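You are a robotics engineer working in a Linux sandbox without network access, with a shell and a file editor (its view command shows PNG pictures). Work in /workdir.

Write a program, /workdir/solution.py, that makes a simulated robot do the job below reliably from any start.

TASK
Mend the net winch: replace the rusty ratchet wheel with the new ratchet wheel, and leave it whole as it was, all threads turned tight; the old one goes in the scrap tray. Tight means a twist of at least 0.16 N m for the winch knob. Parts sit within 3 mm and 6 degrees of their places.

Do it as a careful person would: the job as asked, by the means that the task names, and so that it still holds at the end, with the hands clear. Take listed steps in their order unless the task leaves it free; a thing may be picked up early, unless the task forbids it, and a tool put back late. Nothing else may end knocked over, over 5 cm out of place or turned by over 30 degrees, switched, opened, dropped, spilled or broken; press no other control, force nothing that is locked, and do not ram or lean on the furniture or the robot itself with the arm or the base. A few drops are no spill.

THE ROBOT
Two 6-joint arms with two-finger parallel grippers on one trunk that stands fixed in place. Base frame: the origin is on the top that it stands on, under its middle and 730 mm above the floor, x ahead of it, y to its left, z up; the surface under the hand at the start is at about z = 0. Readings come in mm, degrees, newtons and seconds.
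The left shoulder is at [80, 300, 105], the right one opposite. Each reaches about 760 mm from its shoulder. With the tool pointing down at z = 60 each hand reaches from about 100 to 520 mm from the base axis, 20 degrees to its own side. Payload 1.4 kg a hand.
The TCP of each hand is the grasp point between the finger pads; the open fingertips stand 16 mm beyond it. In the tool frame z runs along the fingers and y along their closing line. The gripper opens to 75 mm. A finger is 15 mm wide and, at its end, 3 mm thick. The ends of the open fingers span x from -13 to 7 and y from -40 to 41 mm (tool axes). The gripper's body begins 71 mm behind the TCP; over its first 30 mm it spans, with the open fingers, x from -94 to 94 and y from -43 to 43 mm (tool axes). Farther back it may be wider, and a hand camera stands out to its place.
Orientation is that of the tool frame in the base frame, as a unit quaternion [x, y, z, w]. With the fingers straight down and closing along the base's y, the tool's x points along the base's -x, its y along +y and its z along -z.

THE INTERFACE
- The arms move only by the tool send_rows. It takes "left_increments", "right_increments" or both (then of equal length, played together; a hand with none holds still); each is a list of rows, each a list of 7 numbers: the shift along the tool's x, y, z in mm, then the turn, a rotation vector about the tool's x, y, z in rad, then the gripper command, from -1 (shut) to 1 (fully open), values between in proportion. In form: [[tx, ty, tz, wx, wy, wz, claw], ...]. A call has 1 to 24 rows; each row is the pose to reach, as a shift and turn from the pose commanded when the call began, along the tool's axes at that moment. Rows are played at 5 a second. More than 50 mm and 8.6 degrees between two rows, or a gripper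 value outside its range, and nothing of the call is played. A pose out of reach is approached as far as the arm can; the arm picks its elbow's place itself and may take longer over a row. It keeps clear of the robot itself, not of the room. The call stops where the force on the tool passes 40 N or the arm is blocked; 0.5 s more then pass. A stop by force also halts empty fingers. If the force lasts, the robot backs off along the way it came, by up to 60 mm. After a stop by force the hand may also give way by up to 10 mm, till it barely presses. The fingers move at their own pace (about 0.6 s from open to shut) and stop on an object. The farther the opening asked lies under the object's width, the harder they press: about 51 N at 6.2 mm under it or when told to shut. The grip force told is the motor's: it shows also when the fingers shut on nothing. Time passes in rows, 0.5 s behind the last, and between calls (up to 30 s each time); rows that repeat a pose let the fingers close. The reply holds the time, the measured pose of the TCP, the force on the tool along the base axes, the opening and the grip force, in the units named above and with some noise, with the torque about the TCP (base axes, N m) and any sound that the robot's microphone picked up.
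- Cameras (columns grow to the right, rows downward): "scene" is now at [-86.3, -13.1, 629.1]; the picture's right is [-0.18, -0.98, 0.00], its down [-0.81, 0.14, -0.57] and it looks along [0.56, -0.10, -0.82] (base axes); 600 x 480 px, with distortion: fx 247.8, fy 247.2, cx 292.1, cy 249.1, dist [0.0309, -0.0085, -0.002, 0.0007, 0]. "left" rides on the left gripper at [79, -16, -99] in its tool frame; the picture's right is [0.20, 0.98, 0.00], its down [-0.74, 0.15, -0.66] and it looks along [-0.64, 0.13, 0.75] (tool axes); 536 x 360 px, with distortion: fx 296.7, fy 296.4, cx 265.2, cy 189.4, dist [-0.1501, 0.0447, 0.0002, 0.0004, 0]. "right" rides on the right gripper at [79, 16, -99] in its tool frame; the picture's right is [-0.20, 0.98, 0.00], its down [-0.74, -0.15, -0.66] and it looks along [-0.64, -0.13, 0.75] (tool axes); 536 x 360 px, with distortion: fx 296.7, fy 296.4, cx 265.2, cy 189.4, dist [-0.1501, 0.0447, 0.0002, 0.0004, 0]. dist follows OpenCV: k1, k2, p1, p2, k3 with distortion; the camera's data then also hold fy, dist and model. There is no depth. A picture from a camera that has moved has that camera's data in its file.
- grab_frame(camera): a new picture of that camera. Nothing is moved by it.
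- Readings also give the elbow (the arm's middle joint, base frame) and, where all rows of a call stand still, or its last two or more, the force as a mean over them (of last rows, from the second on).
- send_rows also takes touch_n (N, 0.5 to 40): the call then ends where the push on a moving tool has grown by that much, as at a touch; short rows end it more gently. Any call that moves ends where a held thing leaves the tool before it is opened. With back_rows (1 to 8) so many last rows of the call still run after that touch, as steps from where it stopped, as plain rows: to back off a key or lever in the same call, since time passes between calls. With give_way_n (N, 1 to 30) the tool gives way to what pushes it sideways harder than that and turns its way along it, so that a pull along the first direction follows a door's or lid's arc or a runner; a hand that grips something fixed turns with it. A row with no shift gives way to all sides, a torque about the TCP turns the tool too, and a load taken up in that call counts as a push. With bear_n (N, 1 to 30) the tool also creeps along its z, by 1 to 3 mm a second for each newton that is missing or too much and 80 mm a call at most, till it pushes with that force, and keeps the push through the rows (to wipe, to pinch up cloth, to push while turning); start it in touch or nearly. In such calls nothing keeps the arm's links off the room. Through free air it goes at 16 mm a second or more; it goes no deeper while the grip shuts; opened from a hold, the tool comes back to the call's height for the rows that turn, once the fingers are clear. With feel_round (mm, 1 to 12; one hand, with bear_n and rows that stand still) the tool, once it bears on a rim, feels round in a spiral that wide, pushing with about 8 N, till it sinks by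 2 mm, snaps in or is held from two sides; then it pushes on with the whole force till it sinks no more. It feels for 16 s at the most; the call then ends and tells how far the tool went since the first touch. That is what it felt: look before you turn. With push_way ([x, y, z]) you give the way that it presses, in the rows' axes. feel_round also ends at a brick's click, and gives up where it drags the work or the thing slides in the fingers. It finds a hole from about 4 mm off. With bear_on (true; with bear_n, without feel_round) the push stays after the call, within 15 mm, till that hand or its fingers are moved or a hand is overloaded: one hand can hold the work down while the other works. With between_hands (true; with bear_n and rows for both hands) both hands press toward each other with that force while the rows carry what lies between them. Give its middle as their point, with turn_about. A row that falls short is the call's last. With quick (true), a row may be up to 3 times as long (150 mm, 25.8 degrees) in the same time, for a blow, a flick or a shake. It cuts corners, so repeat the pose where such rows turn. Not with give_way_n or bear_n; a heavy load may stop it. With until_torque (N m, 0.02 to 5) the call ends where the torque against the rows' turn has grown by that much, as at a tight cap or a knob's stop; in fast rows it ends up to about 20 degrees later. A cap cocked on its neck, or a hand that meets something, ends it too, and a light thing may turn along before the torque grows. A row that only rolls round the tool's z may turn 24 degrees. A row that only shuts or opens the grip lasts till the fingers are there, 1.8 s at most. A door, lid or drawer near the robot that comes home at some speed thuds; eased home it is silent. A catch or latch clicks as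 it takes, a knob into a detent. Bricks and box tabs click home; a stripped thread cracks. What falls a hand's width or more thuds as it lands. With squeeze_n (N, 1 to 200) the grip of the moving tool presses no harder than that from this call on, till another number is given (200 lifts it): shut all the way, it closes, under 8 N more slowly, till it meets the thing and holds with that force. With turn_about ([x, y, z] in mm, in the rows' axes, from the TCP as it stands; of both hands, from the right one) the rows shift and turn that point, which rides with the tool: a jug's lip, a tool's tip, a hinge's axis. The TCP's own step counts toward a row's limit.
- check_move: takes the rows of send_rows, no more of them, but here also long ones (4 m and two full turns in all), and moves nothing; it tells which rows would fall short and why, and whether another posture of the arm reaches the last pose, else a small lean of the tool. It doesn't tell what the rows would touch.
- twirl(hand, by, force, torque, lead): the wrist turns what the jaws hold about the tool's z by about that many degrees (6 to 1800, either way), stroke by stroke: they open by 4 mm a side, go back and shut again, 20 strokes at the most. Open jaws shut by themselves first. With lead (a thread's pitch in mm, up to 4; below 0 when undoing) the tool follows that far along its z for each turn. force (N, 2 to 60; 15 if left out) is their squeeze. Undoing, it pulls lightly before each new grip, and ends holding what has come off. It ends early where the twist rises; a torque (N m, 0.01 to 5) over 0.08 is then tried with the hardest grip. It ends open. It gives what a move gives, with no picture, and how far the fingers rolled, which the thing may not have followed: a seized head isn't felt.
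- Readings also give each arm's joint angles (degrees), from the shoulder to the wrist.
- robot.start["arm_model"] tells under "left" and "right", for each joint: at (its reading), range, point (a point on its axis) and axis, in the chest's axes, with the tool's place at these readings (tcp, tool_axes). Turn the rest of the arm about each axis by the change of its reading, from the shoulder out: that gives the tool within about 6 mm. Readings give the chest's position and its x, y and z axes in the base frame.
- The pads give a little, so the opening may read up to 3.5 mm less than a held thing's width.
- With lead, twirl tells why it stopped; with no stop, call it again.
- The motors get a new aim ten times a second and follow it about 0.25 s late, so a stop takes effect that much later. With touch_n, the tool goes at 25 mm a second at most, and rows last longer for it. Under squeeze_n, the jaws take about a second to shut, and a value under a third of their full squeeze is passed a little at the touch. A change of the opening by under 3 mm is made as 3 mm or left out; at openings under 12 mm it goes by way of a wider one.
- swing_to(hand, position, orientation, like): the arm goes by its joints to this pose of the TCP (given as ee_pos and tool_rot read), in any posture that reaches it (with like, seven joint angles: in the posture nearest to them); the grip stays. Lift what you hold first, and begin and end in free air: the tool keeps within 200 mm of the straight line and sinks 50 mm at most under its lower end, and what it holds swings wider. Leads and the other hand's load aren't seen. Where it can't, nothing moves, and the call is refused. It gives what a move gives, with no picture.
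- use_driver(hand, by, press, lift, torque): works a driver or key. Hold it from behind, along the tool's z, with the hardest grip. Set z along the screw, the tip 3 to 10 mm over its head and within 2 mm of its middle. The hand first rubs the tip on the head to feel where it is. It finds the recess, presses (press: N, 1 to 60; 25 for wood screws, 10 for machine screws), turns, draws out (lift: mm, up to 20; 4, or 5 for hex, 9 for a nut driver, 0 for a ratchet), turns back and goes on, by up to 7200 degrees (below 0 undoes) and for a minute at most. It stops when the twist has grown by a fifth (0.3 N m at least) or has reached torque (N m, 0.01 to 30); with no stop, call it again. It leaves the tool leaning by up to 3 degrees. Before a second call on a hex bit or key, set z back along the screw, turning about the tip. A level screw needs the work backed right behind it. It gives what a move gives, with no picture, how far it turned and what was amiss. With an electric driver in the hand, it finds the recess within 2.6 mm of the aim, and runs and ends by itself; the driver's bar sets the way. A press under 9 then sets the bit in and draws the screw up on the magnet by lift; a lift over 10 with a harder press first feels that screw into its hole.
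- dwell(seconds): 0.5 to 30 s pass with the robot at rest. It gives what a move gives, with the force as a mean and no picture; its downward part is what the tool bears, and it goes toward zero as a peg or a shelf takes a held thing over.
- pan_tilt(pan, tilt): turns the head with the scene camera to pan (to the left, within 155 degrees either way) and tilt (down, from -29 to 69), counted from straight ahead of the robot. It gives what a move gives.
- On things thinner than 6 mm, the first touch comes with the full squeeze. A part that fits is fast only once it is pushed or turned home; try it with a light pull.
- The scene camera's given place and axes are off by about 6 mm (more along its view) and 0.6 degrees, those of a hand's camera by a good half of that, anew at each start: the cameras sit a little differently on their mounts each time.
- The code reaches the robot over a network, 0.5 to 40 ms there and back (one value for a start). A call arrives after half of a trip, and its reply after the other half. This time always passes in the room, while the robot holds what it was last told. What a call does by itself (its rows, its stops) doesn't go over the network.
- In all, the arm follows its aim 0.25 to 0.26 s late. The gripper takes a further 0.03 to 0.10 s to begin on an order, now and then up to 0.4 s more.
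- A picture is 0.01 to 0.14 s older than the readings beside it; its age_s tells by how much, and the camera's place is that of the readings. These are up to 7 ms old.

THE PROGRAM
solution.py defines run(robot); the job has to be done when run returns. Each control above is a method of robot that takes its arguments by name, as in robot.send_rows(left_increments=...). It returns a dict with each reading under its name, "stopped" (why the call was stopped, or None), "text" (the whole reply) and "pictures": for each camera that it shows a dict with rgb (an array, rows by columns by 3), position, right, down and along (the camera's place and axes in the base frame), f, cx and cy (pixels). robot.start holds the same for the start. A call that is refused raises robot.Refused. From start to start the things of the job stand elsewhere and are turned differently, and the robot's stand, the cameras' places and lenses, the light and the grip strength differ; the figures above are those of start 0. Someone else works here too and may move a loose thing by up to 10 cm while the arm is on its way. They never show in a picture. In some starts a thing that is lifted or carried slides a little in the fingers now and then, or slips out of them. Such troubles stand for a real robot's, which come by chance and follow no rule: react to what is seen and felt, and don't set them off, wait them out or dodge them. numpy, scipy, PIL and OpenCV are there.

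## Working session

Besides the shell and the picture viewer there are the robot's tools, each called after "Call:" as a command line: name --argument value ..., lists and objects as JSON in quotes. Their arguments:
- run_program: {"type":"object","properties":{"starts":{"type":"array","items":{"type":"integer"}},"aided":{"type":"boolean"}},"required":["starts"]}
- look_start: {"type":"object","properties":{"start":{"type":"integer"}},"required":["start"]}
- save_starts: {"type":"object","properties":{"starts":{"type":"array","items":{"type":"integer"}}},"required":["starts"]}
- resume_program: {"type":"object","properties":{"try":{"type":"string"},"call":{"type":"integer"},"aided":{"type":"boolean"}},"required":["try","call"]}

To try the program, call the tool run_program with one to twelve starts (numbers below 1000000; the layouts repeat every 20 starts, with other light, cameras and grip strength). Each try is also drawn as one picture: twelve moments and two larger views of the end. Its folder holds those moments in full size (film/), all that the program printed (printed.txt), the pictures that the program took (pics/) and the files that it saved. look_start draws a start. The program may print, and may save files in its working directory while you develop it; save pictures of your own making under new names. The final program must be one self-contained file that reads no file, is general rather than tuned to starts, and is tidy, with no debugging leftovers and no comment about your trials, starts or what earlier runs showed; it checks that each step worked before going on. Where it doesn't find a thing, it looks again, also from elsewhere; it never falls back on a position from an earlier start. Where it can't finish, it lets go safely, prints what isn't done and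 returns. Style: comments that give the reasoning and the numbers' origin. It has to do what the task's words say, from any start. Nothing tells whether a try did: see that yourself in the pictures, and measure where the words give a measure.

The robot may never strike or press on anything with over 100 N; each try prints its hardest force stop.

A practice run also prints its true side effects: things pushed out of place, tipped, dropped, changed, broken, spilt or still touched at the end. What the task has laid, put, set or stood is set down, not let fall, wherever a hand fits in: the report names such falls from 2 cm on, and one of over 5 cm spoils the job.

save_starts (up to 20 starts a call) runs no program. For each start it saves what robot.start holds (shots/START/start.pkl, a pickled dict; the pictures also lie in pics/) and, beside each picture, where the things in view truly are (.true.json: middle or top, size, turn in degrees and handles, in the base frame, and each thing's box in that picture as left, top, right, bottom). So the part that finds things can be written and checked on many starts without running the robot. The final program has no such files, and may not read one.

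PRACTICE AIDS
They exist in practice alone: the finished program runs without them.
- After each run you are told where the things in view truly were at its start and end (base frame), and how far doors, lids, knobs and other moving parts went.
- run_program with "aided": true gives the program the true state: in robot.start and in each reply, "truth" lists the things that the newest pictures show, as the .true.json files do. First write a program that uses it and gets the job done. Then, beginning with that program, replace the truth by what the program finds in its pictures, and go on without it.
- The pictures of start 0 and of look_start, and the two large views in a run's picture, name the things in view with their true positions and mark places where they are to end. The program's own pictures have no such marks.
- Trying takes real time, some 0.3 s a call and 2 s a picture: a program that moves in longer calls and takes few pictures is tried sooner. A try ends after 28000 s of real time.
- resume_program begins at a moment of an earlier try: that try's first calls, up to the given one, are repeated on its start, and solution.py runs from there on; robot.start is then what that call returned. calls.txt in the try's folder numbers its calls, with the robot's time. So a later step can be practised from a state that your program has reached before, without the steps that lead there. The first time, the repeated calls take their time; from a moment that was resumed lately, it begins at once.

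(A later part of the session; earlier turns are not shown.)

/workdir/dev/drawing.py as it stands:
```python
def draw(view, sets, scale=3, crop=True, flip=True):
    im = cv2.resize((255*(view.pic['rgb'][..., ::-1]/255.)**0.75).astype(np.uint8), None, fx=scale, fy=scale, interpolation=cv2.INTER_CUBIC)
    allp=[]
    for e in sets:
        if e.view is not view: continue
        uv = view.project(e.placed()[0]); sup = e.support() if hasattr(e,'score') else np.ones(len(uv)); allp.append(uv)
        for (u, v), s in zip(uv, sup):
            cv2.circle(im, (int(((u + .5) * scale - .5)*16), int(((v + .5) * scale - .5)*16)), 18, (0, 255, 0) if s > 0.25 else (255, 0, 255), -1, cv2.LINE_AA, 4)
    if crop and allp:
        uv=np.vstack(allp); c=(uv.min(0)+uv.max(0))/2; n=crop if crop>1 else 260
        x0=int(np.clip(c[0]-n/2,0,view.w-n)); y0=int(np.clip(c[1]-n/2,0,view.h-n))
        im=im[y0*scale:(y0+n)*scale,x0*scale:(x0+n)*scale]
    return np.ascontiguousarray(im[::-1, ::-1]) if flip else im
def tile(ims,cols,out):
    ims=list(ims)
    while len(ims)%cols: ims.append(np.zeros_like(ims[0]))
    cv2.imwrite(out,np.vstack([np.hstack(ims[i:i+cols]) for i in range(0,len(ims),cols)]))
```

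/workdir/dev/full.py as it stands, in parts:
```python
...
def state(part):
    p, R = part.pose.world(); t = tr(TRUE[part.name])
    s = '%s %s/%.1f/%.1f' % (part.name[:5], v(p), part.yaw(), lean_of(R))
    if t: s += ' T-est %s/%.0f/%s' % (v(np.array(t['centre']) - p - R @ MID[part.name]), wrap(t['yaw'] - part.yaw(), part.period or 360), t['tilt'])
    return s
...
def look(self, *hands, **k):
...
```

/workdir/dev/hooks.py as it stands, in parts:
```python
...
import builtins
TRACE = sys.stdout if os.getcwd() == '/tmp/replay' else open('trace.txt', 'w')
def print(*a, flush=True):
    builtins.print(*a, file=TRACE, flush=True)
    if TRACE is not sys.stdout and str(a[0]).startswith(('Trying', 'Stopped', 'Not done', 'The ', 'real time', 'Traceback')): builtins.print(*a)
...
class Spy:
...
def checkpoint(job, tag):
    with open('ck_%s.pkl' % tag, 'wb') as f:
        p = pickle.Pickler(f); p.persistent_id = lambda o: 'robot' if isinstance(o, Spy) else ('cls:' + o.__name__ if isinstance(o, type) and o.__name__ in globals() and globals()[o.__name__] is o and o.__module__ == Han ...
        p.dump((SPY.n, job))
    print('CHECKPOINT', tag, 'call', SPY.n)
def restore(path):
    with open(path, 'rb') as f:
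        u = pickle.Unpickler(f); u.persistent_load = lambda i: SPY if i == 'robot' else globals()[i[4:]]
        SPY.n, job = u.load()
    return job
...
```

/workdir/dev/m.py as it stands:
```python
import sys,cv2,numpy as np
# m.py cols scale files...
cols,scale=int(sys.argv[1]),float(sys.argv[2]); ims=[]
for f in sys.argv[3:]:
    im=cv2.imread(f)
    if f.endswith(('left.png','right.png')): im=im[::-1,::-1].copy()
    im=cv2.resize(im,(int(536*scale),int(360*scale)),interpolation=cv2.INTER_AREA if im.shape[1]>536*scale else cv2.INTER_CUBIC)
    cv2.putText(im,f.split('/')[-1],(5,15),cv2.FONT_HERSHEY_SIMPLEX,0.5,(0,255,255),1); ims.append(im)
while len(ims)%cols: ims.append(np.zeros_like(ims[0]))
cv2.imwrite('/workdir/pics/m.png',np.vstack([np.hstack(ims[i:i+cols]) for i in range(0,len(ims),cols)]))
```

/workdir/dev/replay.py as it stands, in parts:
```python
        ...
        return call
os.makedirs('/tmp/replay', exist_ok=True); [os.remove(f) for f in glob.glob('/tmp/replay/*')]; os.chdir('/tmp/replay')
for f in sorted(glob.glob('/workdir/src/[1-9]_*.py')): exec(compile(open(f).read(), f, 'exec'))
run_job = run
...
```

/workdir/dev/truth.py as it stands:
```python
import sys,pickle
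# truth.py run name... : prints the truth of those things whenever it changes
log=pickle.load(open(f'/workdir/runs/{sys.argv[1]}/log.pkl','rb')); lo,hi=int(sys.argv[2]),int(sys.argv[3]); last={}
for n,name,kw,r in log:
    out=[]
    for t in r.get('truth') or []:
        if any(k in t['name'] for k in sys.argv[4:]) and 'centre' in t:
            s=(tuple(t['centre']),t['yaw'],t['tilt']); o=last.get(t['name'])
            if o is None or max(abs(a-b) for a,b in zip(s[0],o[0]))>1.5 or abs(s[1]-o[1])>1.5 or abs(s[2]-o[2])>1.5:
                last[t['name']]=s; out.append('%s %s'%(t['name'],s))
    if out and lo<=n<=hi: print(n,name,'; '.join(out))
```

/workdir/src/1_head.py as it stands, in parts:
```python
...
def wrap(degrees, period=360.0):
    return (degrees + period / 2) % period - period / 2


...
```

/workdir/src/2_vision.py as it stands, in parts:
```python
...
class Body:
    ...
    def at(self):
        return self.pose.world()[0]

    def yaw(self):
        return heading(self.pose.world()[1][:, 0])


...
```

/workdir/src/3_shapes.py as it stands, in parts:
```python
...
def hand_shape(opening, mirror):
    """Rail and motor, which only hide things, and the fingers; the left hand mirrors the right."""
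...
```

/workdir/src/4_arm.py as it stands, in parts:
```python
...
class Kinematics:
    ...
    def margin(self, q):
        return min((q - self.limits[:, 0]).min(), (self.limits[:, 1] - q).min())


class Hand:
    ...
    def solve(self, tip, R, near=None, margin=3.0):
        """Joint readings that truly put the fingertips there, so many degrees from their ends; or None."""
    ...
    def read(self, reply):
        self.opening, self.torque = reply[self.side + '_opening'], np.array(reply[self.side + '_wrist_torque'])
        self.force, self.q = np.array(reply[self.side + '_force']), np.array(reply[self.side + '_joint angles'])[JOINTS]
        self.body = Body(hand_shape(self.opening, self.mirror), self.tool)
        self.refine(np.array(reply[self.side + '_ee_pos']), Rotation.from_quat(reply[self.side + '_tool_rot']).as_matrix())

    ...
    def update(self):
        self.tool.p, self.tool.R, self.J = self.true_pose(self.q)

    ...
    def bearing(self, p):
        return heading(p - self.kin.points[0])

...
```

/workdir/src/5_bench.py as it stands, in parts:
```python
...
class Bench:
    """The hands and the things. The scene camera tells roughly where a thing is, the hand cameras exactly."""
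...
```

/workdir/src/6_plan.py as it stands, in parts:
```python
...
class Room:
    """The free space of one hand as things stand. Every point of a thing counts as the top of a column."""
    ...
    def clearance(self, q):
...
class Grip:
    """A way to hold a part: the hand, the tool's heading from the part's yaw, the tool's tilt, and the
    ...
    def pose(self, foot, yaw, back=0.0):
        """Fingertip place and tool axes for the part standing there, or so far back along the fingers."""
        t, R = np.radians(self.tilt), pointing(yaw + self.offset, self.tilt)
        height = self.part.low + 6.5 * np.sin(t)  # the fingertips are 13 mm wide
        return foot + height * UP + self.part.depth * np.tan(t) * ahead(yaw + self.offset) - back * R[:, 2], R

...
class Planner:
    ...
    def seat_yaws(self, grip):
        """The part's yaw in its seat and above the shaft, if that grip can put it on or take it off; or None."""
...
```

```bash
cd /workdir && ls runs/018_start15/dbg_011[0-9]* runs/018_start15/dbg_029*; python3 dev/m.py 2 1.4 runs/018_start15/dbg_0116_look0.jpg runs/018_start15/dbg_0293_look0.jpg
```

```text
runs/018_start15/dbg_0111_look0.jpg
runs/018_start15/dbg_0116_look0.jpg
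runs/018_start15/dbg_0119_look0.jpg
runs/018_start15/dbg_0293_look0.jpg
runs/018_start15/dbg_0299_look0.jpg
```

View /workdir/pics/m.png

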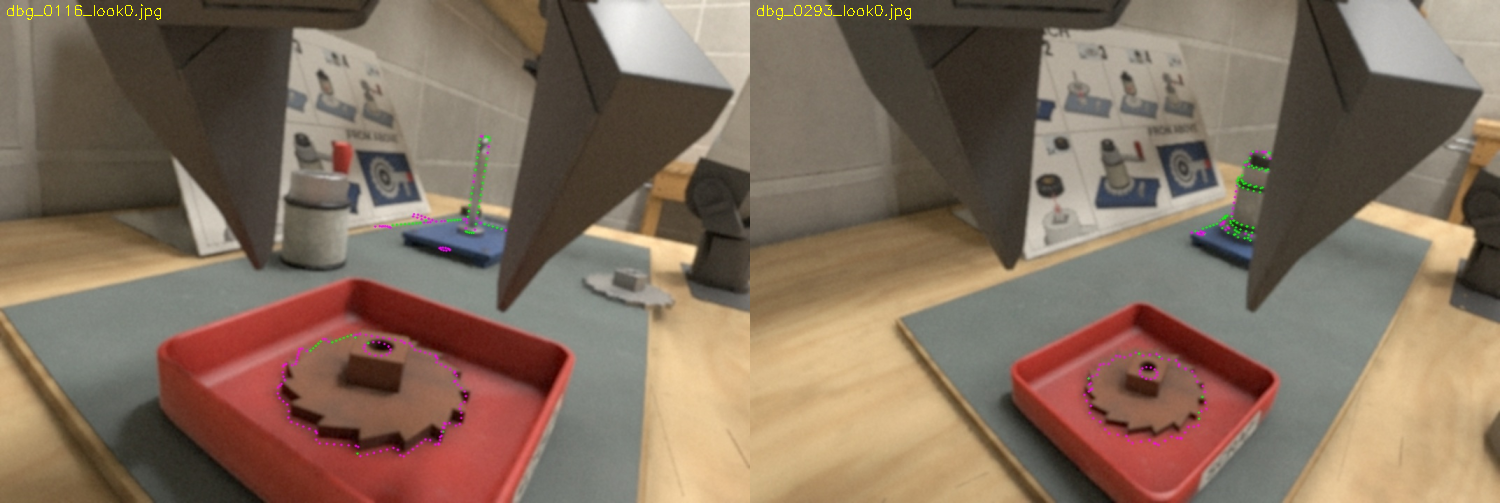

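```bash
cd /workdir && cat > dev/cut.sh <<'EOF'
#!/bin/bash
f=/workdir/runs/$1/trace.txt; [ -f $f ] || f=/workdir/runs/$1/printed.txt
awk -v a=$2 -v b=$3 '{ if (match($0,/^\[ *[0-9]+/)) { n=substr($0,2,RLENGTH-1)+0 } if (n>=a && n<=b) print }' $f | grep -vE 'CHECKPOINT|retire|get_bear' | sed -E 's/ +/ /g; s/ cpu.*//' | ( [ -n "$AIM" ] && cat || sed -E 's/aim-q \([^)]*\) //' ) | cut -c1-${4:-190}
EOF
chmod +x dev/cut.sh; dev/cut.sh 018_start15 0 2; dev/cut.sh 018_start15 107 111; dev/cut.sh 018_start15 119 119; python3 dev/m.py 2 1.2 runs/018_start15/dbg_0111_look0.jpg runs/018_start15/dbg_0119_look0.jpg
```

```text
[ 1 0s] SPOT True winch (323.1 -129.9 0.0)/-92.6/0.0 T-est (-1.2 -3.1 -0.0)/-1/0
[ 1 0s] SPOT True scrap (234.0 166.1 11.0)/0.4/0.0 T-est (6.0 -3.1 0.0)/-1/0
[ 1 0s] SPOT True new w (158.8 -113.9 11.0)/67.4/0.0 T-est (0.2 -0.1 -0.4)/-0/0
[ 1 0s] achieve knob aside
[ 1 0s] carry knob aside
[ 1 0s] take knob aside
[ 1 0s] approach knob aside
[ 1 0s] travel left (277.5 401.4 160.0) .
[107 183s] . move l tip (321.9 -133.7 154.7) F (-5 9 -8) T (-0.06 -0.02 -0.08) o 21.8 rusty (321.9 -128.5 141.8)/-91.6/0.2 T-est (-2.0 -3.5 -0.2)/-0/0
[108 183s] LOOK l d(-0.2 -0.1 0.1) r(-0.1 0.0 0.1) rusty:0.65
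[108 183s] rusty (321.7 -129.5 142.1)/-91.2/0.3 T-est (-1.7 -2.5 -1.5)/-1/0
[108 183s] set_down Grip(left rusty wheel off 0 tilt 33) tray
[108 183s] travel left (236.0 162.3 72.8) .
[110 186s] . travel l tip (233.6 164.0 71.1) F (3 -1 -1) T (0.04 0.06 -0.07) o 21.8 rusty (231.5 167.9 58.4)/-62.6/0.2 T-est (1.5 -3.8 -2.8)/-1/1
[111 186s] LOOK l d(-1.1 0.2 0.3) r(-0.0 0.7 0.2) winch:0.30 rusty:0.40 scrap:0.56
[111 186s] winch (325.5 -139.1 0.0)/75.5/0.0 T-est (-9.5 -33.3 -0.0)/-170/0
[111 186s] rusty (230.1 168.1 59.1)/-62.1/0.2 T-est (3.9 -4.1 -3.5)/-2/1
[111 186s] scrap (238.0 163.4 11.0)/-1.2/0.0 T-est (2.0 -0.4 0.0)/0/0
[119 195s] LOOK l d(-0.6 1.2 -0.8) r(0.2 0.0 0.2) winch:0.25 rusty:0.30
[119 195s] winch (331.5 -146.2 0.0)/79.0/0.0 T-est (-14.3 -26.4 -0.0)/-173/0
[119 195s] rusty (241.3 159.9 15.0)/-64.4/0.0 T-est (5.7 -4.9 -0.4)/-1/0
[119 195s] achieve new wheel winch
[119 195s] carry new wheel winch
[119 195s] take new wheel winch
[119 195s] approach new wheel winch
```

View /workdir/pics/m.png

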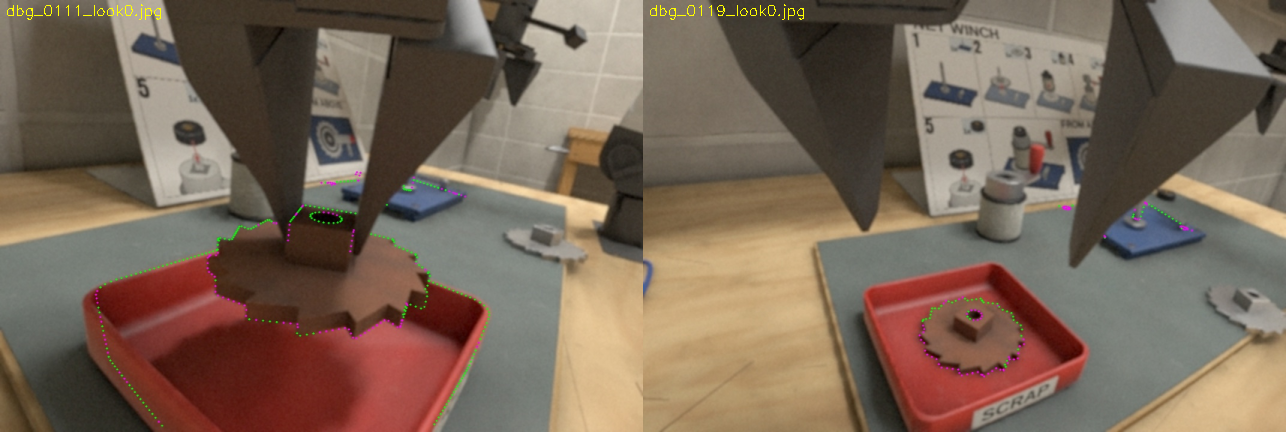

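```bash
cd /workdir && mkdir -p old/src018 && cp src/* old/src018/ && sed -i "s#os.makedirs('/tmp/replay', exist_ok=True); \[os.remove(f) for f in glob.glob('/tmp/replay/\*')\]; os.chdir('/tmp/replay')#WD = os.environ.get('WD', '/tmp/replay'); os.makedirs(WD, exist_ok=True); [os.remove(f) for f in glob.glob(WD + '/*')]; os.chdir(WD)#; s#glob.glob('/workdir/src/#glob.glob(os.environ.get('SRC', '/workdir/src') + '/#" dev/replay.py && sed -i "s#os.getcwd() == '/tmp/replay'#'WD' in globals()#" dev/hooks.py && cat > dev/collect.py <<'EOF'
_look2 = Bench.look
def look2(self, *hands, seek=None):
    checkpoint((self, hands, seek), 'look_%03d' % SPY.n)
    return _look2(self, *hands, seek=seek)
Bench.look = look2
snap = lambda *a, **k: None
def main(robot):
    run_job(robot)
EOF
nproc; mkdir -p looks; for s in 5 6 7 8 10 11 12 13 14 15 18 19; do (WD=/workdir/looks/018_start$s python3 dev/replay.py runs/018_start$s dev/collect.py > /tmp/collect$s.txt 2>&1; tail -1 /tmp/collect$s.txt) & done; wait; find looks -name 'ck_*' ! -name 'ck_look*' -delete; find looks -name log.pkl -delete; ls looks/*/ck_look* | wc -l; du -sh looks; df -h /workdir | tail -1
```

```text
2
real time 69 s, cpu 12 s, calls 123
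real time 83 s, cpu 15 s, calls 128
real time 95 s, cpu 17 s, calls 240
real time 99 s, cpu 18 s, calls 248
real time 102 s, cpu 19 s, calls 262
real time 103 s, cpu 18 s, calls 247
real time 104 s, cpu 17 s, calls 246
real time 105 s, cpu 19 s, calls 264
real time 105 s, cpu 20 s, calls 280
real time 106 s, cpu 20 s, calls 322
real time 106 s, cpu 20 s, calls 275
real time 113 s, cpu 28 s, calls 320
520
31M	looks
/dev/vda        252G  2.4G   79G   3% /
```

```bash
cd /workdir && dev/cut.sh 018_start11 150 220 170 | grep -vE "check_move" | head -40; echo; grep -n -B12 -A3 "!! stroke\|!! tighten" runs/018_start18/printed.txt | sed -E 's/ +/ /g' | cut -c1-170 | head -30
```

```text
[150 222s] . relax l tip (349.2 1.3 66.5) F (0 0 0) T (0.06 0.00 0.02) o 74.9 
[151 223s] . move l tip (336.8 36.5 114.7) F (-1 -1 -2) T (-0.06 -0.07 0.06) o 74.9 
[152 223s] LOOK l d(-0.8 -1.2 0.5) r(-0.3 -0.1 -0.2) winch:0.60 new w:0.48 drum:0.70 crank:0.46
[152 223s] winch (348.5 10.0 0.0)/-97.5/0.0 T-est (-21.9 -1.1 -0.0)/-0/0
[152 223s] crank (349.3 9.4 95.4)/-96.9/0.2 T-est (-22.2 -0.7 0.4)/-1/0
[152 223s] achieve knob winch
[152 223s] carry knob winch
[152 223s] take knob winch
[152 223s] approach knob winch
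[204 223s] !! approach Trouble no hand can take the knob where it is
[204 223s] !! take Trouble no hand can take the knob where it is
[204 223s] !! carry Trouble no hand can take the knob where it is
Trying again: no hand can take the knob where it is
[204 223s] free_hands
[204 223s] locate knob
[204 223s] travel right (277.6 -401.4 160.0) .
[206 229s] . travel r tip (278.2 -403.3 158.3) F (-3 1 -2) T (-0.01 -0.04 -0.03) o 74.4 
[206 229s] watch left (238.8 2.4 11.0) 90
[206 229s] travel left (192.4 79.6 150.0) .
[208 231s] . travel l tip (188.7 82.2 152.9) F (0 2 -3) T (-0.12 -0.04 -0.07) o 74.9 
[209 231s] LOOK l d(-1.1 -0.2 -0.1) r(-0.1 0.2 0.3) winch:0.62 new w:0.48 drum:0.69 crank:0.49 knob:0.84
[209 231s] winch (348.7 9.9 0.0)/-97.7/0.0 T-est (-22.0 -1.1 -0.0)/-0/0
[209 231s] crank (348.9 9.5 95.4)/-96.7/0.1 T-est (-21.8 -0.8 0.4)/-1/0
[209 231s] knob (239.2 2.6 11.0)/-111.6/0.0 T-est (-20.2 0.4 -0.0)/-109/0
[209 231s] carry knob winch
[209 231s] take knob winch
[209 231s] approach knob winch
[210 231s] travel left (232.8 6.1 56.0) .
[212 233s] . travel l tip (232.7 6.7 53.0) F (-2 4 -2) T (0.03 0.06 -0.08) o 74.9 
[213 233s] LOOK l d(1.0 -0.9 1.1) r(-0.1 -0.2 0.2) winch:0.70 new w:0.47 drum:0.69 knob:0.65
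[213 233s] winch (348.5 10.0 0.0)/-97.7/0.0 T-est (-21.8 -1.1 -0.0)/-0/0
[213 233s] knob (238.5 -3.9 11.0)/-111.5/0.0 T-est (-20.5 -6.1 0.0)/-108/0
[214 234s] . move l tip (234.7 -1.9 35.0) F (0 -0 2) T (0.08 0.00 -0.04) o 74.9 
[215 234s] LOOK l d(2.2 0.3 -0.2) r(0.2 -0.4 0.3) winch:0.70 new w:0.46 drum:0.71 ~knob:0.00
[215 234s] winch (347.9 9.6 0.0)/-97.9/0.0 T-est (-21.2 -0.8 -0.0)/-0/0
[215 234s] knob (238.5 -3.9 11.0)/-111.5/0.0 T-est (-23.5 -70.1 0.0)/-107/0
[215 234s] let_go left
[216 236s] . relax l tip (237.6 -1.2 35.1) F (-1 2 -0) T (-0.05 -0.03 0.04) o 74.9 
[217 237s] . move l tip (230.0 3.7 94.2) F (1 -0 -3) T (-0.04 0.02 -0.04) o 74.9 
[217 237s] approach knob winch

371-[210 284s] stroke Grip(right knob off 228 tilt 30) 65 -65 press=3
372-[211 289s] . stroke r tip (411.5 46.1 134.7) aim-q (0.8 0.8 0.4 0.8 -0.8 2.3) F (-0 -3 1) T (-0.27 0.13 0.06) o 32.0 
373-[211 289s] stroke Grip(right knob off 228 tilt 30) 65 -65 press=0
374-[212 294s] . stroke r tip (406.5 47.2 131.6) aim-q (0.7 1.4 -1.0 1.2 0.4 1.8) F (-3 -8 -0) T (-0.11 0.31 0.09) o 34.9 
375-[212 294s] stroke Grip(right knob off 228 tilt 30) 65 -65 press=0
376-[213 300s] . stroke r tip (407.2 47.2 130.1) aim-q (0.7 1.6 -1.7 1.8 0.2 2.0) F (-3 -8 0) T (-0.14 0.16 0.13) o 34.2 
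377-[214 300s] LOOK r d(0.3 0.0 -0.0) r(-0.0 -0.1 -0.1) winch:0.83 new w:0.50 drum:0.61 crank:0.49 knob:0.50 cpu 0.1
378-[214 300s] winch (399.3 49.9 -0.0)/-142.8/0.0 T-est (-14.4 -13.8 -0.0)/-1/0
379-[214 300s] crank (399.3 49.8 95.3)/-142.1/0.1 T-est (-14.7 -13.3 0.4)/-1/0
380-[214 300s] knob (399.2 49.8 121.1)/-142.8/0.0 T-est (-14.2 -13.8 -0.1)/23/0
381-[214 300s] stroke Grip(right knob off 228 tilt 30) 65 -65 press=0
382-[215 305s] . stroke r tip (414.7 44.2 131.7) aim-q (1.0 1.6 -1.6 2.3 -1.5 2.0) F (-1 -9 -1) T (-0.15 0.14 0.06) o 31.0 
383:[215 305s] !! stroke Slipped the knob is not between the fingers
384-[215 305s] !! screw_on Slipped the knob is not between the fingers
385-[215 305s] !! put_on Slipped the knob is not between the fingers
386-[215 305s] !! carry Slipped the knob is not between the fingers
```

```bash
cd /workdir && for s in 5 6 7 8 11 12 13 14 15 18; do echo "-- $s: $(grep -E 'screw_on Grip|stroke Grip' runs/018_start$s/printed.txt | tail -1 | sed -E 's/ +/ /g' | cut -c1-80)"; python3 - $s <<'EOF'
import sys,pickle
log=pickle.load(open(f'/workdir/runs/018_start{sys.argv[1]}/log.pkl','rb')); last=None; out=[]
for n,name,kw,r in log:
    T={t['name']:t for t in r.get('truth') or []}
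    if 'winch crank' in T and 'winch plate' in T and 'winch knob' in T and abs(T['winch crank']['centre'][2]-117)<2:
        d=round((T['winch crank']['yaw']-T['winch plate']['yaw']+180)%360-180)
        if d!=last: out.append('%d:%d(z%.0f)'%(n,d,T['winch knob']['centre'][2]-7)); last=d
print('   ',' '.join(out))
EOF
done; python3 - <<'EOF'
import pickle
log=pickle.load(open('/workdir/runs/018_start11/log.pkl','rb'))
seen=set()
for n,name,kw,r in log+pickle.load(open('/workdir/runs/018_start10/log.pkl','rb')):
    if name=='check_move':
        import re
        t=r['text']; k=re.sub(r'[0-9.]+','#',t)[:150]
        if k not in seen and len(seen)<7: seen.add(k); print(n,t[:420].replace('\n',' | '))
EOF
```

```text
-- 5: [204 324s] stroke Grip(left knob off -42 tilt 12) 80 -80 press=0
    0:0(z115) 141:-2(z11) 184:-1(z124) 185:-2(z124)
-- 6: [211 330s] stroke Grip(right knob off 86 tilt 12) 65 -34.7 press=0
    0:0(z115)
-- 7: [219 326s] stroke Grip(left knob off 36 tilt 12) 90 -90 press=0
    0:0(z115) 162:6(z11) 163:7(z11) 232:-1(z116)
-- 8: [216 347s] stroke Grip(right knob off 174 tilt 24) 65 -65 press=0
    0:0(z115)
-- 11: [280 336s] stroke Grip(left knob off 47 tilt 12) 90 -44.5 press=0
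    0:0(z115)
-- 12: [222 329s] stroke Grip(right knob off 161 tilt 12) 90 -90 press=0
    0:0(z115)
-- 13: [202 314s] stroke Grip(left knob off 24 tilt 12) 90 -46.9 press=0
    0:0(z115) 187:1(z121) 188:0(z120) 189:1(z121) 191:0(z120)
-- 14: [215 330s] stroke Grip(right knob off 92 tilt 12) 100 28.8 press=0
    0:0(z115) 149:2(z11) 213:3(z116)
-- 15: [254 378s] stroke Grip(right knob off 125 tilt 12) 100 -15.9 press=0
    0:0(z115) 67:1(z11) 92:31(z11) 198:-1(z11)
-- 18: [245 365s] stroke Grip(left knob off 106 tilt 18) 65 -50.5 press=0
    0:0(z115) 155:-1(z11) 209:0(z122) 213:1(z121)
2 every row is in reach
153 left hand would fall short: row 1, 2, 3 (row 1: the arm would meet the other arm; short by 32.0 mm and 13.0 degrees; no clear posture reaches the last pose from here; it does with the tool turned by [-13.0, 7.0, -4.0] degrees about the base axes)
154 left hand would fall short: row 2, 3 (row 2: the arm would meet the other arm; short by 22.0 mm and 0.0 degrees; no clear posture reaches the last pose from here; it does with the tool turned by [-7.0, 11.0, -7.0] degrees about the base axes)
155 right hand would fall short: row 1, 2, 3 (row 1: the arm would meet the other arm; short by 47.0 mm and 4.0 degrees; no clear posture reaches the last pose from here; it does with the tool turned by [-7.0, -12.0, -5.0] degrees about the base axes)
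158 left hand would fall short: row 3 (row 3: the arm would meet the other arm; short by 21.0 mm and 0.0 degrees; no clear posture reaches the last pose from here; it does with the tool turned by [-7.0, 10.0, -9.0] degrees about the base axes)
168 right hand would fall short: row 3 (row 3: the arm would meet the other arm; short by 22.0 mm and 0.0 degrees; no clear posture reaches the last pose from here; it does with the tool turned by [-12.0, -7.0, -7.0] degrees about the base axes)
171 right hand would fall short: row 2, 3 (row 2: the arm would meet the other arm; short by 13.0 mm and 0.0 degrees; no clear posture reaches the last pose from here; it does with the tool turned by [10.0, -11.0, 5.0] degrees about the base axes)
```

```bash
cd /workdir && dev/cut.sh 018_start7 150 168 175; python3 dev/truth.py 018_start7 140 170 crank drum new | cut -c1-220; dev/cut.sh 018_start7 223 236 150 | grep -v "^\[[0-9 s]*\] winch"
```

```text
[150 214s] LOOK l d(2.3 -0.2 0.4) r(-0.2 -0.4 0.1) r d(-1.6 -0.7 -0.1) r(-0.1 0.2 -0.0) drum:0.67 crank:0.40 winch:0.52 new w:0.39
[150 214s] drum (293.0 52.9 151.5)/-83.2/1.1 T-est (-14.5 -4.3 -1.1)/-1/1
[150 214s] winch (292.6 53.0 -0.0)/-82.7/0.0 T-est (-15.2 -4.2 0.0)/-0/0
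[151 217s] . move l tip (297.9 42.6 146.3) F (1 0 -2) T (0.16 0.02 0.01) o 54.9 drum (293.1 50.9 121.8)/-82.7/0.7 T-est (-14.0 -4.4 -0.4)/-1/0
[153 217s] LOOK l d(0.7 0.2 0.3) r(-0.0 -0.0 0.3) r d(0.8 0.4 -0.0) r(-0.0 -0.2 -0.2) drum:0.69 crank:0.36 winch:0.54 new w:0.36
[153 217s] drum (293.7 51.1 122.1)/-82.4/0.7 T-est (-14.6 -4.5 -0.7)/-2/0
[153 217s] winch (292.4 52.9 -0.0)/-82.7/0.0 T-est (-15.0 -4.1 0.0)/-0/0
[154 218s] . nudge l tip (298.6 43.3 144.5) F (-0 0 -2) T (0.09 0.04 0.03) o 54.9 drum (293.8 51.7 120.0)/-82.7/0.4 T-est (-14.6 -4.9 0.4)/-1/0
[155 219s] . nudge l tip (297.7 44.2 142.3) F (0 -0 -3) T (0.01 -0.05 0.01) o 54.9 drum (292.8 52.8 117.8)/-82.7/0.1 T-est (-14.9 -4.8 0.6)/-1/0
[156 220s] . nudge l tip (297.0 44.9 141.7) F (-0 0 -3) T (0.10 -0.09 0.01) o 54.9 drum (291.8 53.5 117.3)/-82.4/0.5 T-est (-15.1 -5.5 0.1)/-2/1
[157 221s] . nudge l tip (297.1 44.4 141.9) F (0 1 -3) T (0.17 0.07 0.02) o 54.9 drum (292.0 53.0 117.5)/-82.4/0.4 T-est (-15.2 -5.0 -0.1)/-2/1
[158 222s] . move l tip (297.9 43.8 136.6) F (4 -1 1) T (0.11 0.07 0.05) o 54.9 drum (293.2 52.2 112.1)/-83.0/0.4 T-est (-15.0 -5.5 -0.7)/-1/0
[158 222s] slide_home Grip(left drum off 24 tilt 36) -82.9 -82.9
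[159 224s] . move l tip (299.6 43.0 120.0) F (-8 10 16) T (0.10 0.03 0.04) o 53.8 drum (295.8 50.5 95.0)/-83.1/3.7 T-est (-16.2 -5.1 2.5)/4/9
[160 224s] LOOK l d(-0.4 -1.5 2.0) r(-0.4 -0.3 -0.2) winch:0.64 new w:0.41 drum:0.41 crank:0.30
[160 224s] winch (292.6 53.1 -0.0)/-82.6/0.0 T-est (-15.2 -4.2 0.0)/-0/0
[160 224s] drum (293.4 51.7 98.3)/-82.8/3.0 T-est (-16.2 -2.9 -0.9)/4/9
[161 226s] . move l tip (299.6 42.5 98.4) F (-1 2 2) T (-0.01 0.01 0.00) o 53.8 drum (294.7 50.7 73.7)/-81.8/2.1 T-est (-15.9 -2.8 -2.2)/5/2
[161 226s] lower left (292.6 53.1 41.0) -82.4
[162 228s] . move l tip (299.3 43.0 67.1) F (-4 4 5) T (-0.06 0.09 0.06) o 53.6 drum (294.1 51.6 42.6)/-82.2/1.0 T-est (-15.9 -3.3 -1.2)/5/1
[162 228s] let_go left
[163 229s] . relax l tip (299.5 43.9 66.9) F (-1 -1 0) T (-0.02 -0.01 0.03) o 74.6 
[164 230s] . move l tip (276.9 81.1 108.9) F (-2 -1 -3) T (0.00 -0.06 0.05) o 74.6 
[165 230s] LOOK l d(-0.2 -1.4 -0.1) r(-0.2 -0.1 -0.2) winch:0.53 new w:0.49 drum:0.66 crank:0.30
[165 230s] winch (292.6 53.7 -0.0)/-82.6/0.0 T-est (-15.1 -4.9 0.0)/-0/0
[165 230s] crank (293.1 53.7 95.4)/-81.4/0.1 T-est (-11.3 -4.1 0.3)/5/0
[165 230s] achieve knob winch
[165 230s] carry knob winch
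[165 230s] take knob winch
[165 230s] approach knob winch
[166 230s] travel right (277.4 -401.4 160.0) .
[168 234s] . travel r tip (275.9 -403.6 158.9) F (-2 2 -4) T (-0.03 0.01 -0.08) o 74.9 
[168 234s] travel left (451.5 58.2 56.0) .
144 send_rows strap drum ((390.0, 130.0, 70.0), -51.0, 0); winch crank ((412.0, 102.0, 109.0), -52.0, 0)
146 send_rows strap drum ((276.0, 50.0, 186.0), -84.0, 0); winch crank ((280.0, 15.0, 225.0), -85.0, 0)
148 send_rows strap drum ((278.0, 49.0, 187.0), -84.0, 1); winch crank ((281.0, 14.0, 227.0), -85.0, 1)
151 send_rows strap drum ((279.0, 47.0, 158.0), -84.0, 0); winch crank ((283.0, 12.0, 198.0), -84.0, 0)
154 send_rows winch crank ((283.0, 12.0, 196.0), -84.0, 0)
155 send_rows strap drum ((278.0, 48.0, 155.0), -84.0, 0); winch crank ((282.0, 12.0, 194.0), -84.0, 0)
158 send_rows strap drum ((278.0, 47.0, 148.0), -84.0, 0); winch crank ((282.0, 12.0, 187.0), -85.0, 0)
159 send_rows strap drum ((278.0, 47.0, 134.0), -79.0, 9); winch crank ((288.0, 7.0, 167.0), -78.0, 9)
161 send_rows strap drum ((278.0, 49.0, 108.0), -77.0, 2); winch crank ((286.0, 12.0, 146.0), -77.0, 2)
162 send_rows new ratchet wheel ((278.0, 49.0, 45.0), -167.0, 1); strap drum ((278.0, 49.0, 78.0), -77.0, 1); winch crank ((286.0, 13.0, 116.0), -77.0, 1)
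163 send_rows winch crank ((287.0, 15.0, 117.0), -76.0, 0)
[223 335s] . relax l tip (294.3 54.7 123.6) F (1 -0 1) T (0.05 -0.01 -0.05) o 74.6 
[224 336s] . move l tip (295.3 58.6 144.3) F (-5 3 -3) T (-0.03 -0.03 0.02) o 74.6 
[224 336s] square_up
[224 336s] take drum winch
[224 336s] approach drum winch
[224 336s] travel left (276.8 77.3 119.4) .
[226 340s] . travel l tip (276.3 77.9 120.9) F (2 -3 2) T (0.04 0.06 -0.09) o 74.6 
[227 340s] LOOK l d(-1.3 -0.6 0.0) r(0.2 -0.0 -0.5) winch:0.66 new w:0.50 drum:0.70 crank:0.47 knob:0.52
[227 340s] drum (293.5 53.9 41.0)/-78.9/0.1 T-est (-15.5 -3.9 -0.6)/3/0
[227 340s] crank (293.8 53.7 95.4)/-75.2/0.1 T-est (-15.7 -4.9 0.3)/-1/0
[227 340s] knob (293.3 53.7 116.4)/-82.7/0.0 T-est (-15.3 -4.7 -0.4)/126/0
[228 341s] . move l tip (288.0 65.4 92.7) F (0 1 2) T (0.04 0.07 -0.05) o 74.6 
[229 341s] LOOK l d(1.4 0.2 1.2) r(-0.1 -0.2 0.2) winch:0.69 new w:0.50 drum:0.65 crank:0.47 knob:0.41
[229 341s] drum (292.9 53.4 41.0)/-78.9/0.1 T-est (-14.8 -3.4 -0.6)/3/0
[229 341s] crank (293.1 53.0 95.4)/-75.3/0.1 T-est (-14.9 -4.2 0.4)/-1/0
[229 341s] knob (292.7 53.3 116.8)/-82.7/0.0 T-est (-14.7 -4.3 -0.8)/126/0
[230 342s] . move l tip (299.3 45.3 66.1) F (1 -0 3) T (0.02 0.07 -0.04) o 74.6 
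[231 344s] . shut l tip (298.4 44.1 65.8) F (1 0 4) T (0.02 0.04 -0.06) o 54.1 
[232 346s] . move l tip (297.9 43.4 66.2) F (-5 2 -3) T (0.00 0.02 0.10) o 54.1 
[232 346s] let_go left
[233 347s] . relax l tip (297.6 43.1 66.4) F (1 -1 0) T (0.04 0.05 0.02) o 74.9 
[234 349s] . move l tip (280.9 72.6 117.9) F (-2 -1 -3) T (-0.01 -0.06 0.08) o 74.9 
[235 349s] LOOK l d(0.2 -1.2 0.8) r(-0.3 -0.1 -0.2) winch:0.66 new w:0.51 drum:0.70 crank:0.46 knob:0.56
[235 349s] crank (293.6 53.3 95.5)/-83.0/0.2 T-est (-15.9 -5.5 0.3)/-1/0
[235 349s] knob (292.9 53.8 116.7)/-82.7/0.0 T-est (-14.9 -4.8 -0.7)/126/0
[235 349s] take knob winch
[235 349s] approach knob winch
[235 349s] travel left (287.9 59.1 161.6) .
```

```bash
cd /workdir && cat dev/lib.py && cat > dev/state.py <<'EOF'
# loads the present code; load(run, n) gives (bench, hands, seek) as before the look at call n+1
import sys, os, glob, pickle, cv2, builtins
for f in sorted(glob.glob(os.environ.get('SRC', '/workdir/src') + '/[1-9]_*.py')): exec(compile(open(f).read(), f, 'exec'))
WD = '/tmp'; run_job = run
for f in ('/workdir/dev/hooks.py', '/workdir/dev/full.py'): exec(compile(open(f).read(), f, 'exec'))
LOGS = {}
def unpack(r):
    r = dict(r); r['pictures'] = {c: {**p, 'rgb': cv2.imdecode(p['rgb'], 1)} for c, p in r.get('pictures', {}).items()}
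    return r
class Played:
    class Refused(Exception): pass
    def __init__(s, log): s.log, s.start = log, unpack(log[0][3])
    def check_move(s, **kw): SPY.n -= 1; return {'text': 'every row is in reach'}
    def grab_frame(s, camera):
        e = next(e for e in s.log if e[0] > SPY.n and e[1] == 'grab_frame' and e[2]['camera'] == camera)
        return unpack(e[3])
def load(run, n):
    global SPY
    if run not in LOGS: LOGS.clear(); LOGS[run] = pickle.load(open(f'/workdir/runs/{run}/log.pkl', 'rb'))
    SPY = Spy(Played(LOGS[run]))
    bench, hands, seek = restore(f'/workdir/looks/{run}/ck_look_{n:03d}.pkl')
    SPY.truth = [e[3]['truth'] for e in LOGS[run] if e[0] <= n + 1 and e[3].get('truth')][-1]
    H = globals()['Hand']; globals()['Hand'] = lambda *a: None
    fresh = Bench(None); globals()['Hand'] = H
    for a, b in zip(bench.parts, fresh.parts):
        a.__dict__.update({k: v for k, v in b.__dict__.items() if k not in ('pose', 'place')})
    for h in bench.hands: h.body = Body(hand_shape(h.opening, h.mirror), h.tool)
    return bench, hands, seek
EOF
cat > /tmp/g.py <<'EOF'
exec(open('/workdir/dev/state.py').read())
snap = lambda *a, **k: None
for run, n, lo, hi in (('018_start10', 94, 96, 103), ('018_start19', 92, 94, 103)):
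    bench, hands, seek = load(run, n); bench.look(*hands, seek=seek); part = bench.new; pl = Planner(bench); foot = part.at()
    for e in LOGS[run]:
        if lo <= e[0] <= hi: print('   ', e[0], list(e[2])[0][:5], e[3]['text'][:110])
    for hand in bench.hands:
        straight = hand.bearing(foot) - part.yaw()
        for offset in np.arange(0, 360, 90):
            if abs(wrap(offset - straight)) > 135: continue
            for tilt in (12, 20, 27, 38):
                g = Grip(hand, part, offset, tilt); room = Room(bench, hand, [part], alone=True); out = []
                for back in (65, 32, 0):
                    q = hand.solve(*g.pose(foot, part.yaw(), back), margin=-30)
                    out.append('none' if q is None else 'm%.0f/j%d/c%.0f' % (hand.kin.margin(q), np.argmin(np.minimum(q - hand.kin.limits[:, 0], hand.kin.limits[:, 1] - q)), room.clearance(q)))
                print(hand.side, 'off %.0f' % wrap(offset - straight), 'tilt', tilt, pl.seat_yaws(g) is not None, out)
EOF
python3 /tmp/g.py
```

```text
import glob,pickle,sys,time,os,json
for f in sorted(glob.glob('/workdir/src/[1-9]_*.py')): exec(compile(open(f).read(),f,'exec'))
exec(open('/workdir/dev/drawing.py').read())
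np.set_printoptions(suppress=True,linewidth=220,precision=2)
[ 95   0s]  LOOK r d(2.4 1.3 -0.8) r(0.6 -0.9 -0.1) new w:0.38 cpu 0.8
[ 95   0s]          new w (245.7 -209.0 11.0)/21.4/0.0 T-est (-13.7 -4.0 -0.4)/1/0
    96 right right hand would fall short: row 1, 2, 3 (row 1: the arm would meet the robot's body; short by 35.0 mm and 86.
    97 left_ left hand would fall short: row 1, 2, 3 (row 1: the arm would meet the other arm; short by 158.0 mm and 25.0 d
    98 left_ left hand would fall short: row 1, 2, 3 (row 1: the arm would meet the other arm; short by 144.0 mm and 24.0 d
    99 right right hand would fall short: row 1, 2, 3 (row 1: the arm would meet the robot's body; short by 35.0 mm and 86.
    100 left_ left hand would fall short: row 1, 2, 3 (row 1: the arm would meet the other arm; short by 126.0 mm and 21.0 d
    101 left_ left hand would fall short: row 1, 2, 3 (row 1: the arm would meet the other arm; short by 158.0 mm and 25.0 d
    102 left_ left hand would fall short: row 1, 2, 3 (row 1: the arm would meet the other arm; short by 144.0 mm and 24.0 d
    103 left_ left hand would fall short: row 1, 2, 3 (row 1: the arm would meet the other arm; short by 126.0 mm and 21.0 d
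left off 91 tilt 12 True ['none', 'none', 'none']
left off 91 tilt 20 True ['none', 'none', 'none']
left off 91 tilt 27 True ['none', 'none', 'none']
left off 91 tilt 38 True ['none', 'none', 'none']
left off -89 tilt 12 True ['none', 'none', 'none']
left off -89 tilt 20 True ['none', 'none', 'none']
left off -89 tilt 27 True ['none', 'none', 'none']
left off -89 tilt 38 True ['none', 'none', 'none']
left off 1 tilt 12 True ['none', 'none', 'none']
left off 1 tilt 20 True ['m12/j3/c82', 'm18/j3/c51', 'm22/j3/c21']
left off 1 tilt 27 True ['m35/j3/c79', 'm38/j3/c50', 'm41/j3/c21']
left off 1 tilt 38 True ['m59/j3/c73', 'm62/j3/c47', 'm64/j3/c22']
right off -5 tilt 12 True ['m25/j3/c49', 'm34/j3/c37', 'm36/j2/c20']
right off -5 tilt 20 True ['m29/j3/c24', 'm35/j2/c18', 'm30/j2/c21']
right off -5 tilt 27 True ['m32/j3/c1', 'm29/j2/c8', 'm25/j2/c20']
right off -5 tilt 38 True ['m27/j2/c-19', 'm21/j2/c-5', 'm17/j2/c12']
right off 85 tilt 12 True ['m15/j3/c81', 'm24/j3/c51', 'm32/j3/c20']
right off 85 tilt 20 True ['m13/j3/c82', 'm22/j3/c51', 'm28/j5/c21']
right off 85 tilt 27 True ['m10/j3/c79', 'm16/j5/c50', 'm21/j5/c21']
right off 85 tilt 38 True ['m-4/j5/c73', 'm2/j5/c47', 'm8/j5/c22']
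right off -95 tilt 12 True ['m14/j3/c83', 'm21/j3/c51', 'm24/j5/c20']
right off -95 tilt 20 True ['m9/j5/c82', 'm12/j5/c51', 'm16/j5/c21']
right off -95 tilt 27 True ['m-0/j5/c79', 'm4/j5/c50', 'm8/j5/c21']
right off -95 tilt 38 True ['m-14/j5/c68', 'm-9/j5/c44', 'm-4/j5/c22']
[ 93   0s]  LOOK r d(0.8 -0.6 -0.5) r(-0.1 0.1 -0.1) winch:0.49 new w:0.50 cpu 0.8
[ 93   0s]          winch (377.9 -24.5 -0.0)/-136.3/0.0 T-est (2.6 1.3 0.0)/-1/0
[ 93   0s]          new w (233.6 -216.6 11.0)/35.6/0.0 T-est (2.4 1.6 -0.4)/0/0
    94 right right hand would fall short: row 1, 2, 3 (row 1: the arm would meet the robot's body; short by 38.0 mm and 90.
    95 right right hand would fall short: row 1, 2, 3 (row 1: the arm would meet the robot's body; short by 47.0 mm and 100
    96 right right hand would fall short: row 1, 2, 3 (row 1: the arm would meet the robot's body; short by 38.0 mm and 90.
    97 right right hand would fall short: row 1, 2, 3 (row 1: the arm would meet the robot's body; short by 47.0 mm and 100
    98 left_ left hand would fall short: row 1, 2, 3 (row 1: the arm would meet the other arm; short by 12.0 mm and 2.0 deg
    99 left_ left hand would fall short: row 2, 3 (row 2: the arm would meet the other arm; short by 12.0 mm and 0.0 degree
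    100 left_ left hand would fall short: row 3 (row 3: the arm would meet the other arm; short by 35.0 mm and 0.0 degrees; 
    101 left_ left hand would fall short: row 1, 2, 3 (row 1: the arm would meet the other arm; short by 12.0 mm and 2.0 deg
    102 left_ left hand would fall short: row 2, 3 (row 2: the arm would meet the other arm; short by 12.0 mm and 0.0 degree
    103 left_ left hand would fall short: row 3 (row 3: the arm would meet the other arm; short by 35.0 mm and 0.0 degrees; 
left off 107 tilt 12 False ['none', 'none', 'none']
left off 107 tilt 20 True ['none', 'none', 'none']
left off 107 tilt 27 True ['none', 'none', 'none']
left off 107 tilt 38 True ['none', 'none', 'none']
left off -73 tilt 12 False ['none', 'none', 'none']
left off -73 tilt 20 True ['none', 'none', 'none']
left off -73 tilt 27 True ['none', 'none', 'none']
left off -73 tilt 38 True ['none', 'none', 'none']
left off 17 tilt 12 False ['none', 'none', 'none']
left off 17 tilt 20 True ['none', 'none', 'none']
left off 17 tilt 27 True ['m29/j3/c65', 'm32/j3/c50', 'm35/j3/c21']
left off 17 tilt 38 True ['m53/j3/c67', 'm56/j3/c47', 'm59/j3/c22']
right off 10 tilt 12 False ['m26/j3/c36', 'm35/j3/c18', 'm37/j2/c19']
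right off 10 tilt 20 True ['m30/j3/c11', 'm35/j2/c-2', 'm30/j2/c8']
right off 10 tilt 27 True ['m33/j3/c-10', 'm30/j2/c-14', 'm25/j2/c-1']
right off 10 tilt 38 True ['m27/j2/c-17', 'm22/j2/c-24', 'm17/j2/c-9']
right off 100 tilt 12 False ['m14/j3/c76', 'm18/j5/c51', 'm20/j5/c20']
right off 100 tilt 20 True ['m5/j5/c82', 'm8/j5/c51', 'm12/j5/c21']
right off 100 tilt 27 True ['m-4/j5/c79', 'm0/j5/c50', 'm4/j5/c21']
right off 100 tilt 38 True ['m-18/j5/c73', 'm-13/j5/c47', 'm-8/j5/c22']
right off -80 tilt 12 False ['m17/j3/c68', 'm25/j3/c51', 'm33/j3/c20']
right off -80 tilt 20 True ['m15/j3/c65', 'm23/j3/c51', 'm32/j3/c21']
right off -80 tilt 27 True ['m12/j3/c65', 'm20/j5/c50', 'm25/j5/c21']
right off -80 tilt 38 True ['m0/j5/c67', 'm6/j5/c47', 'm13/j5/c22']
```

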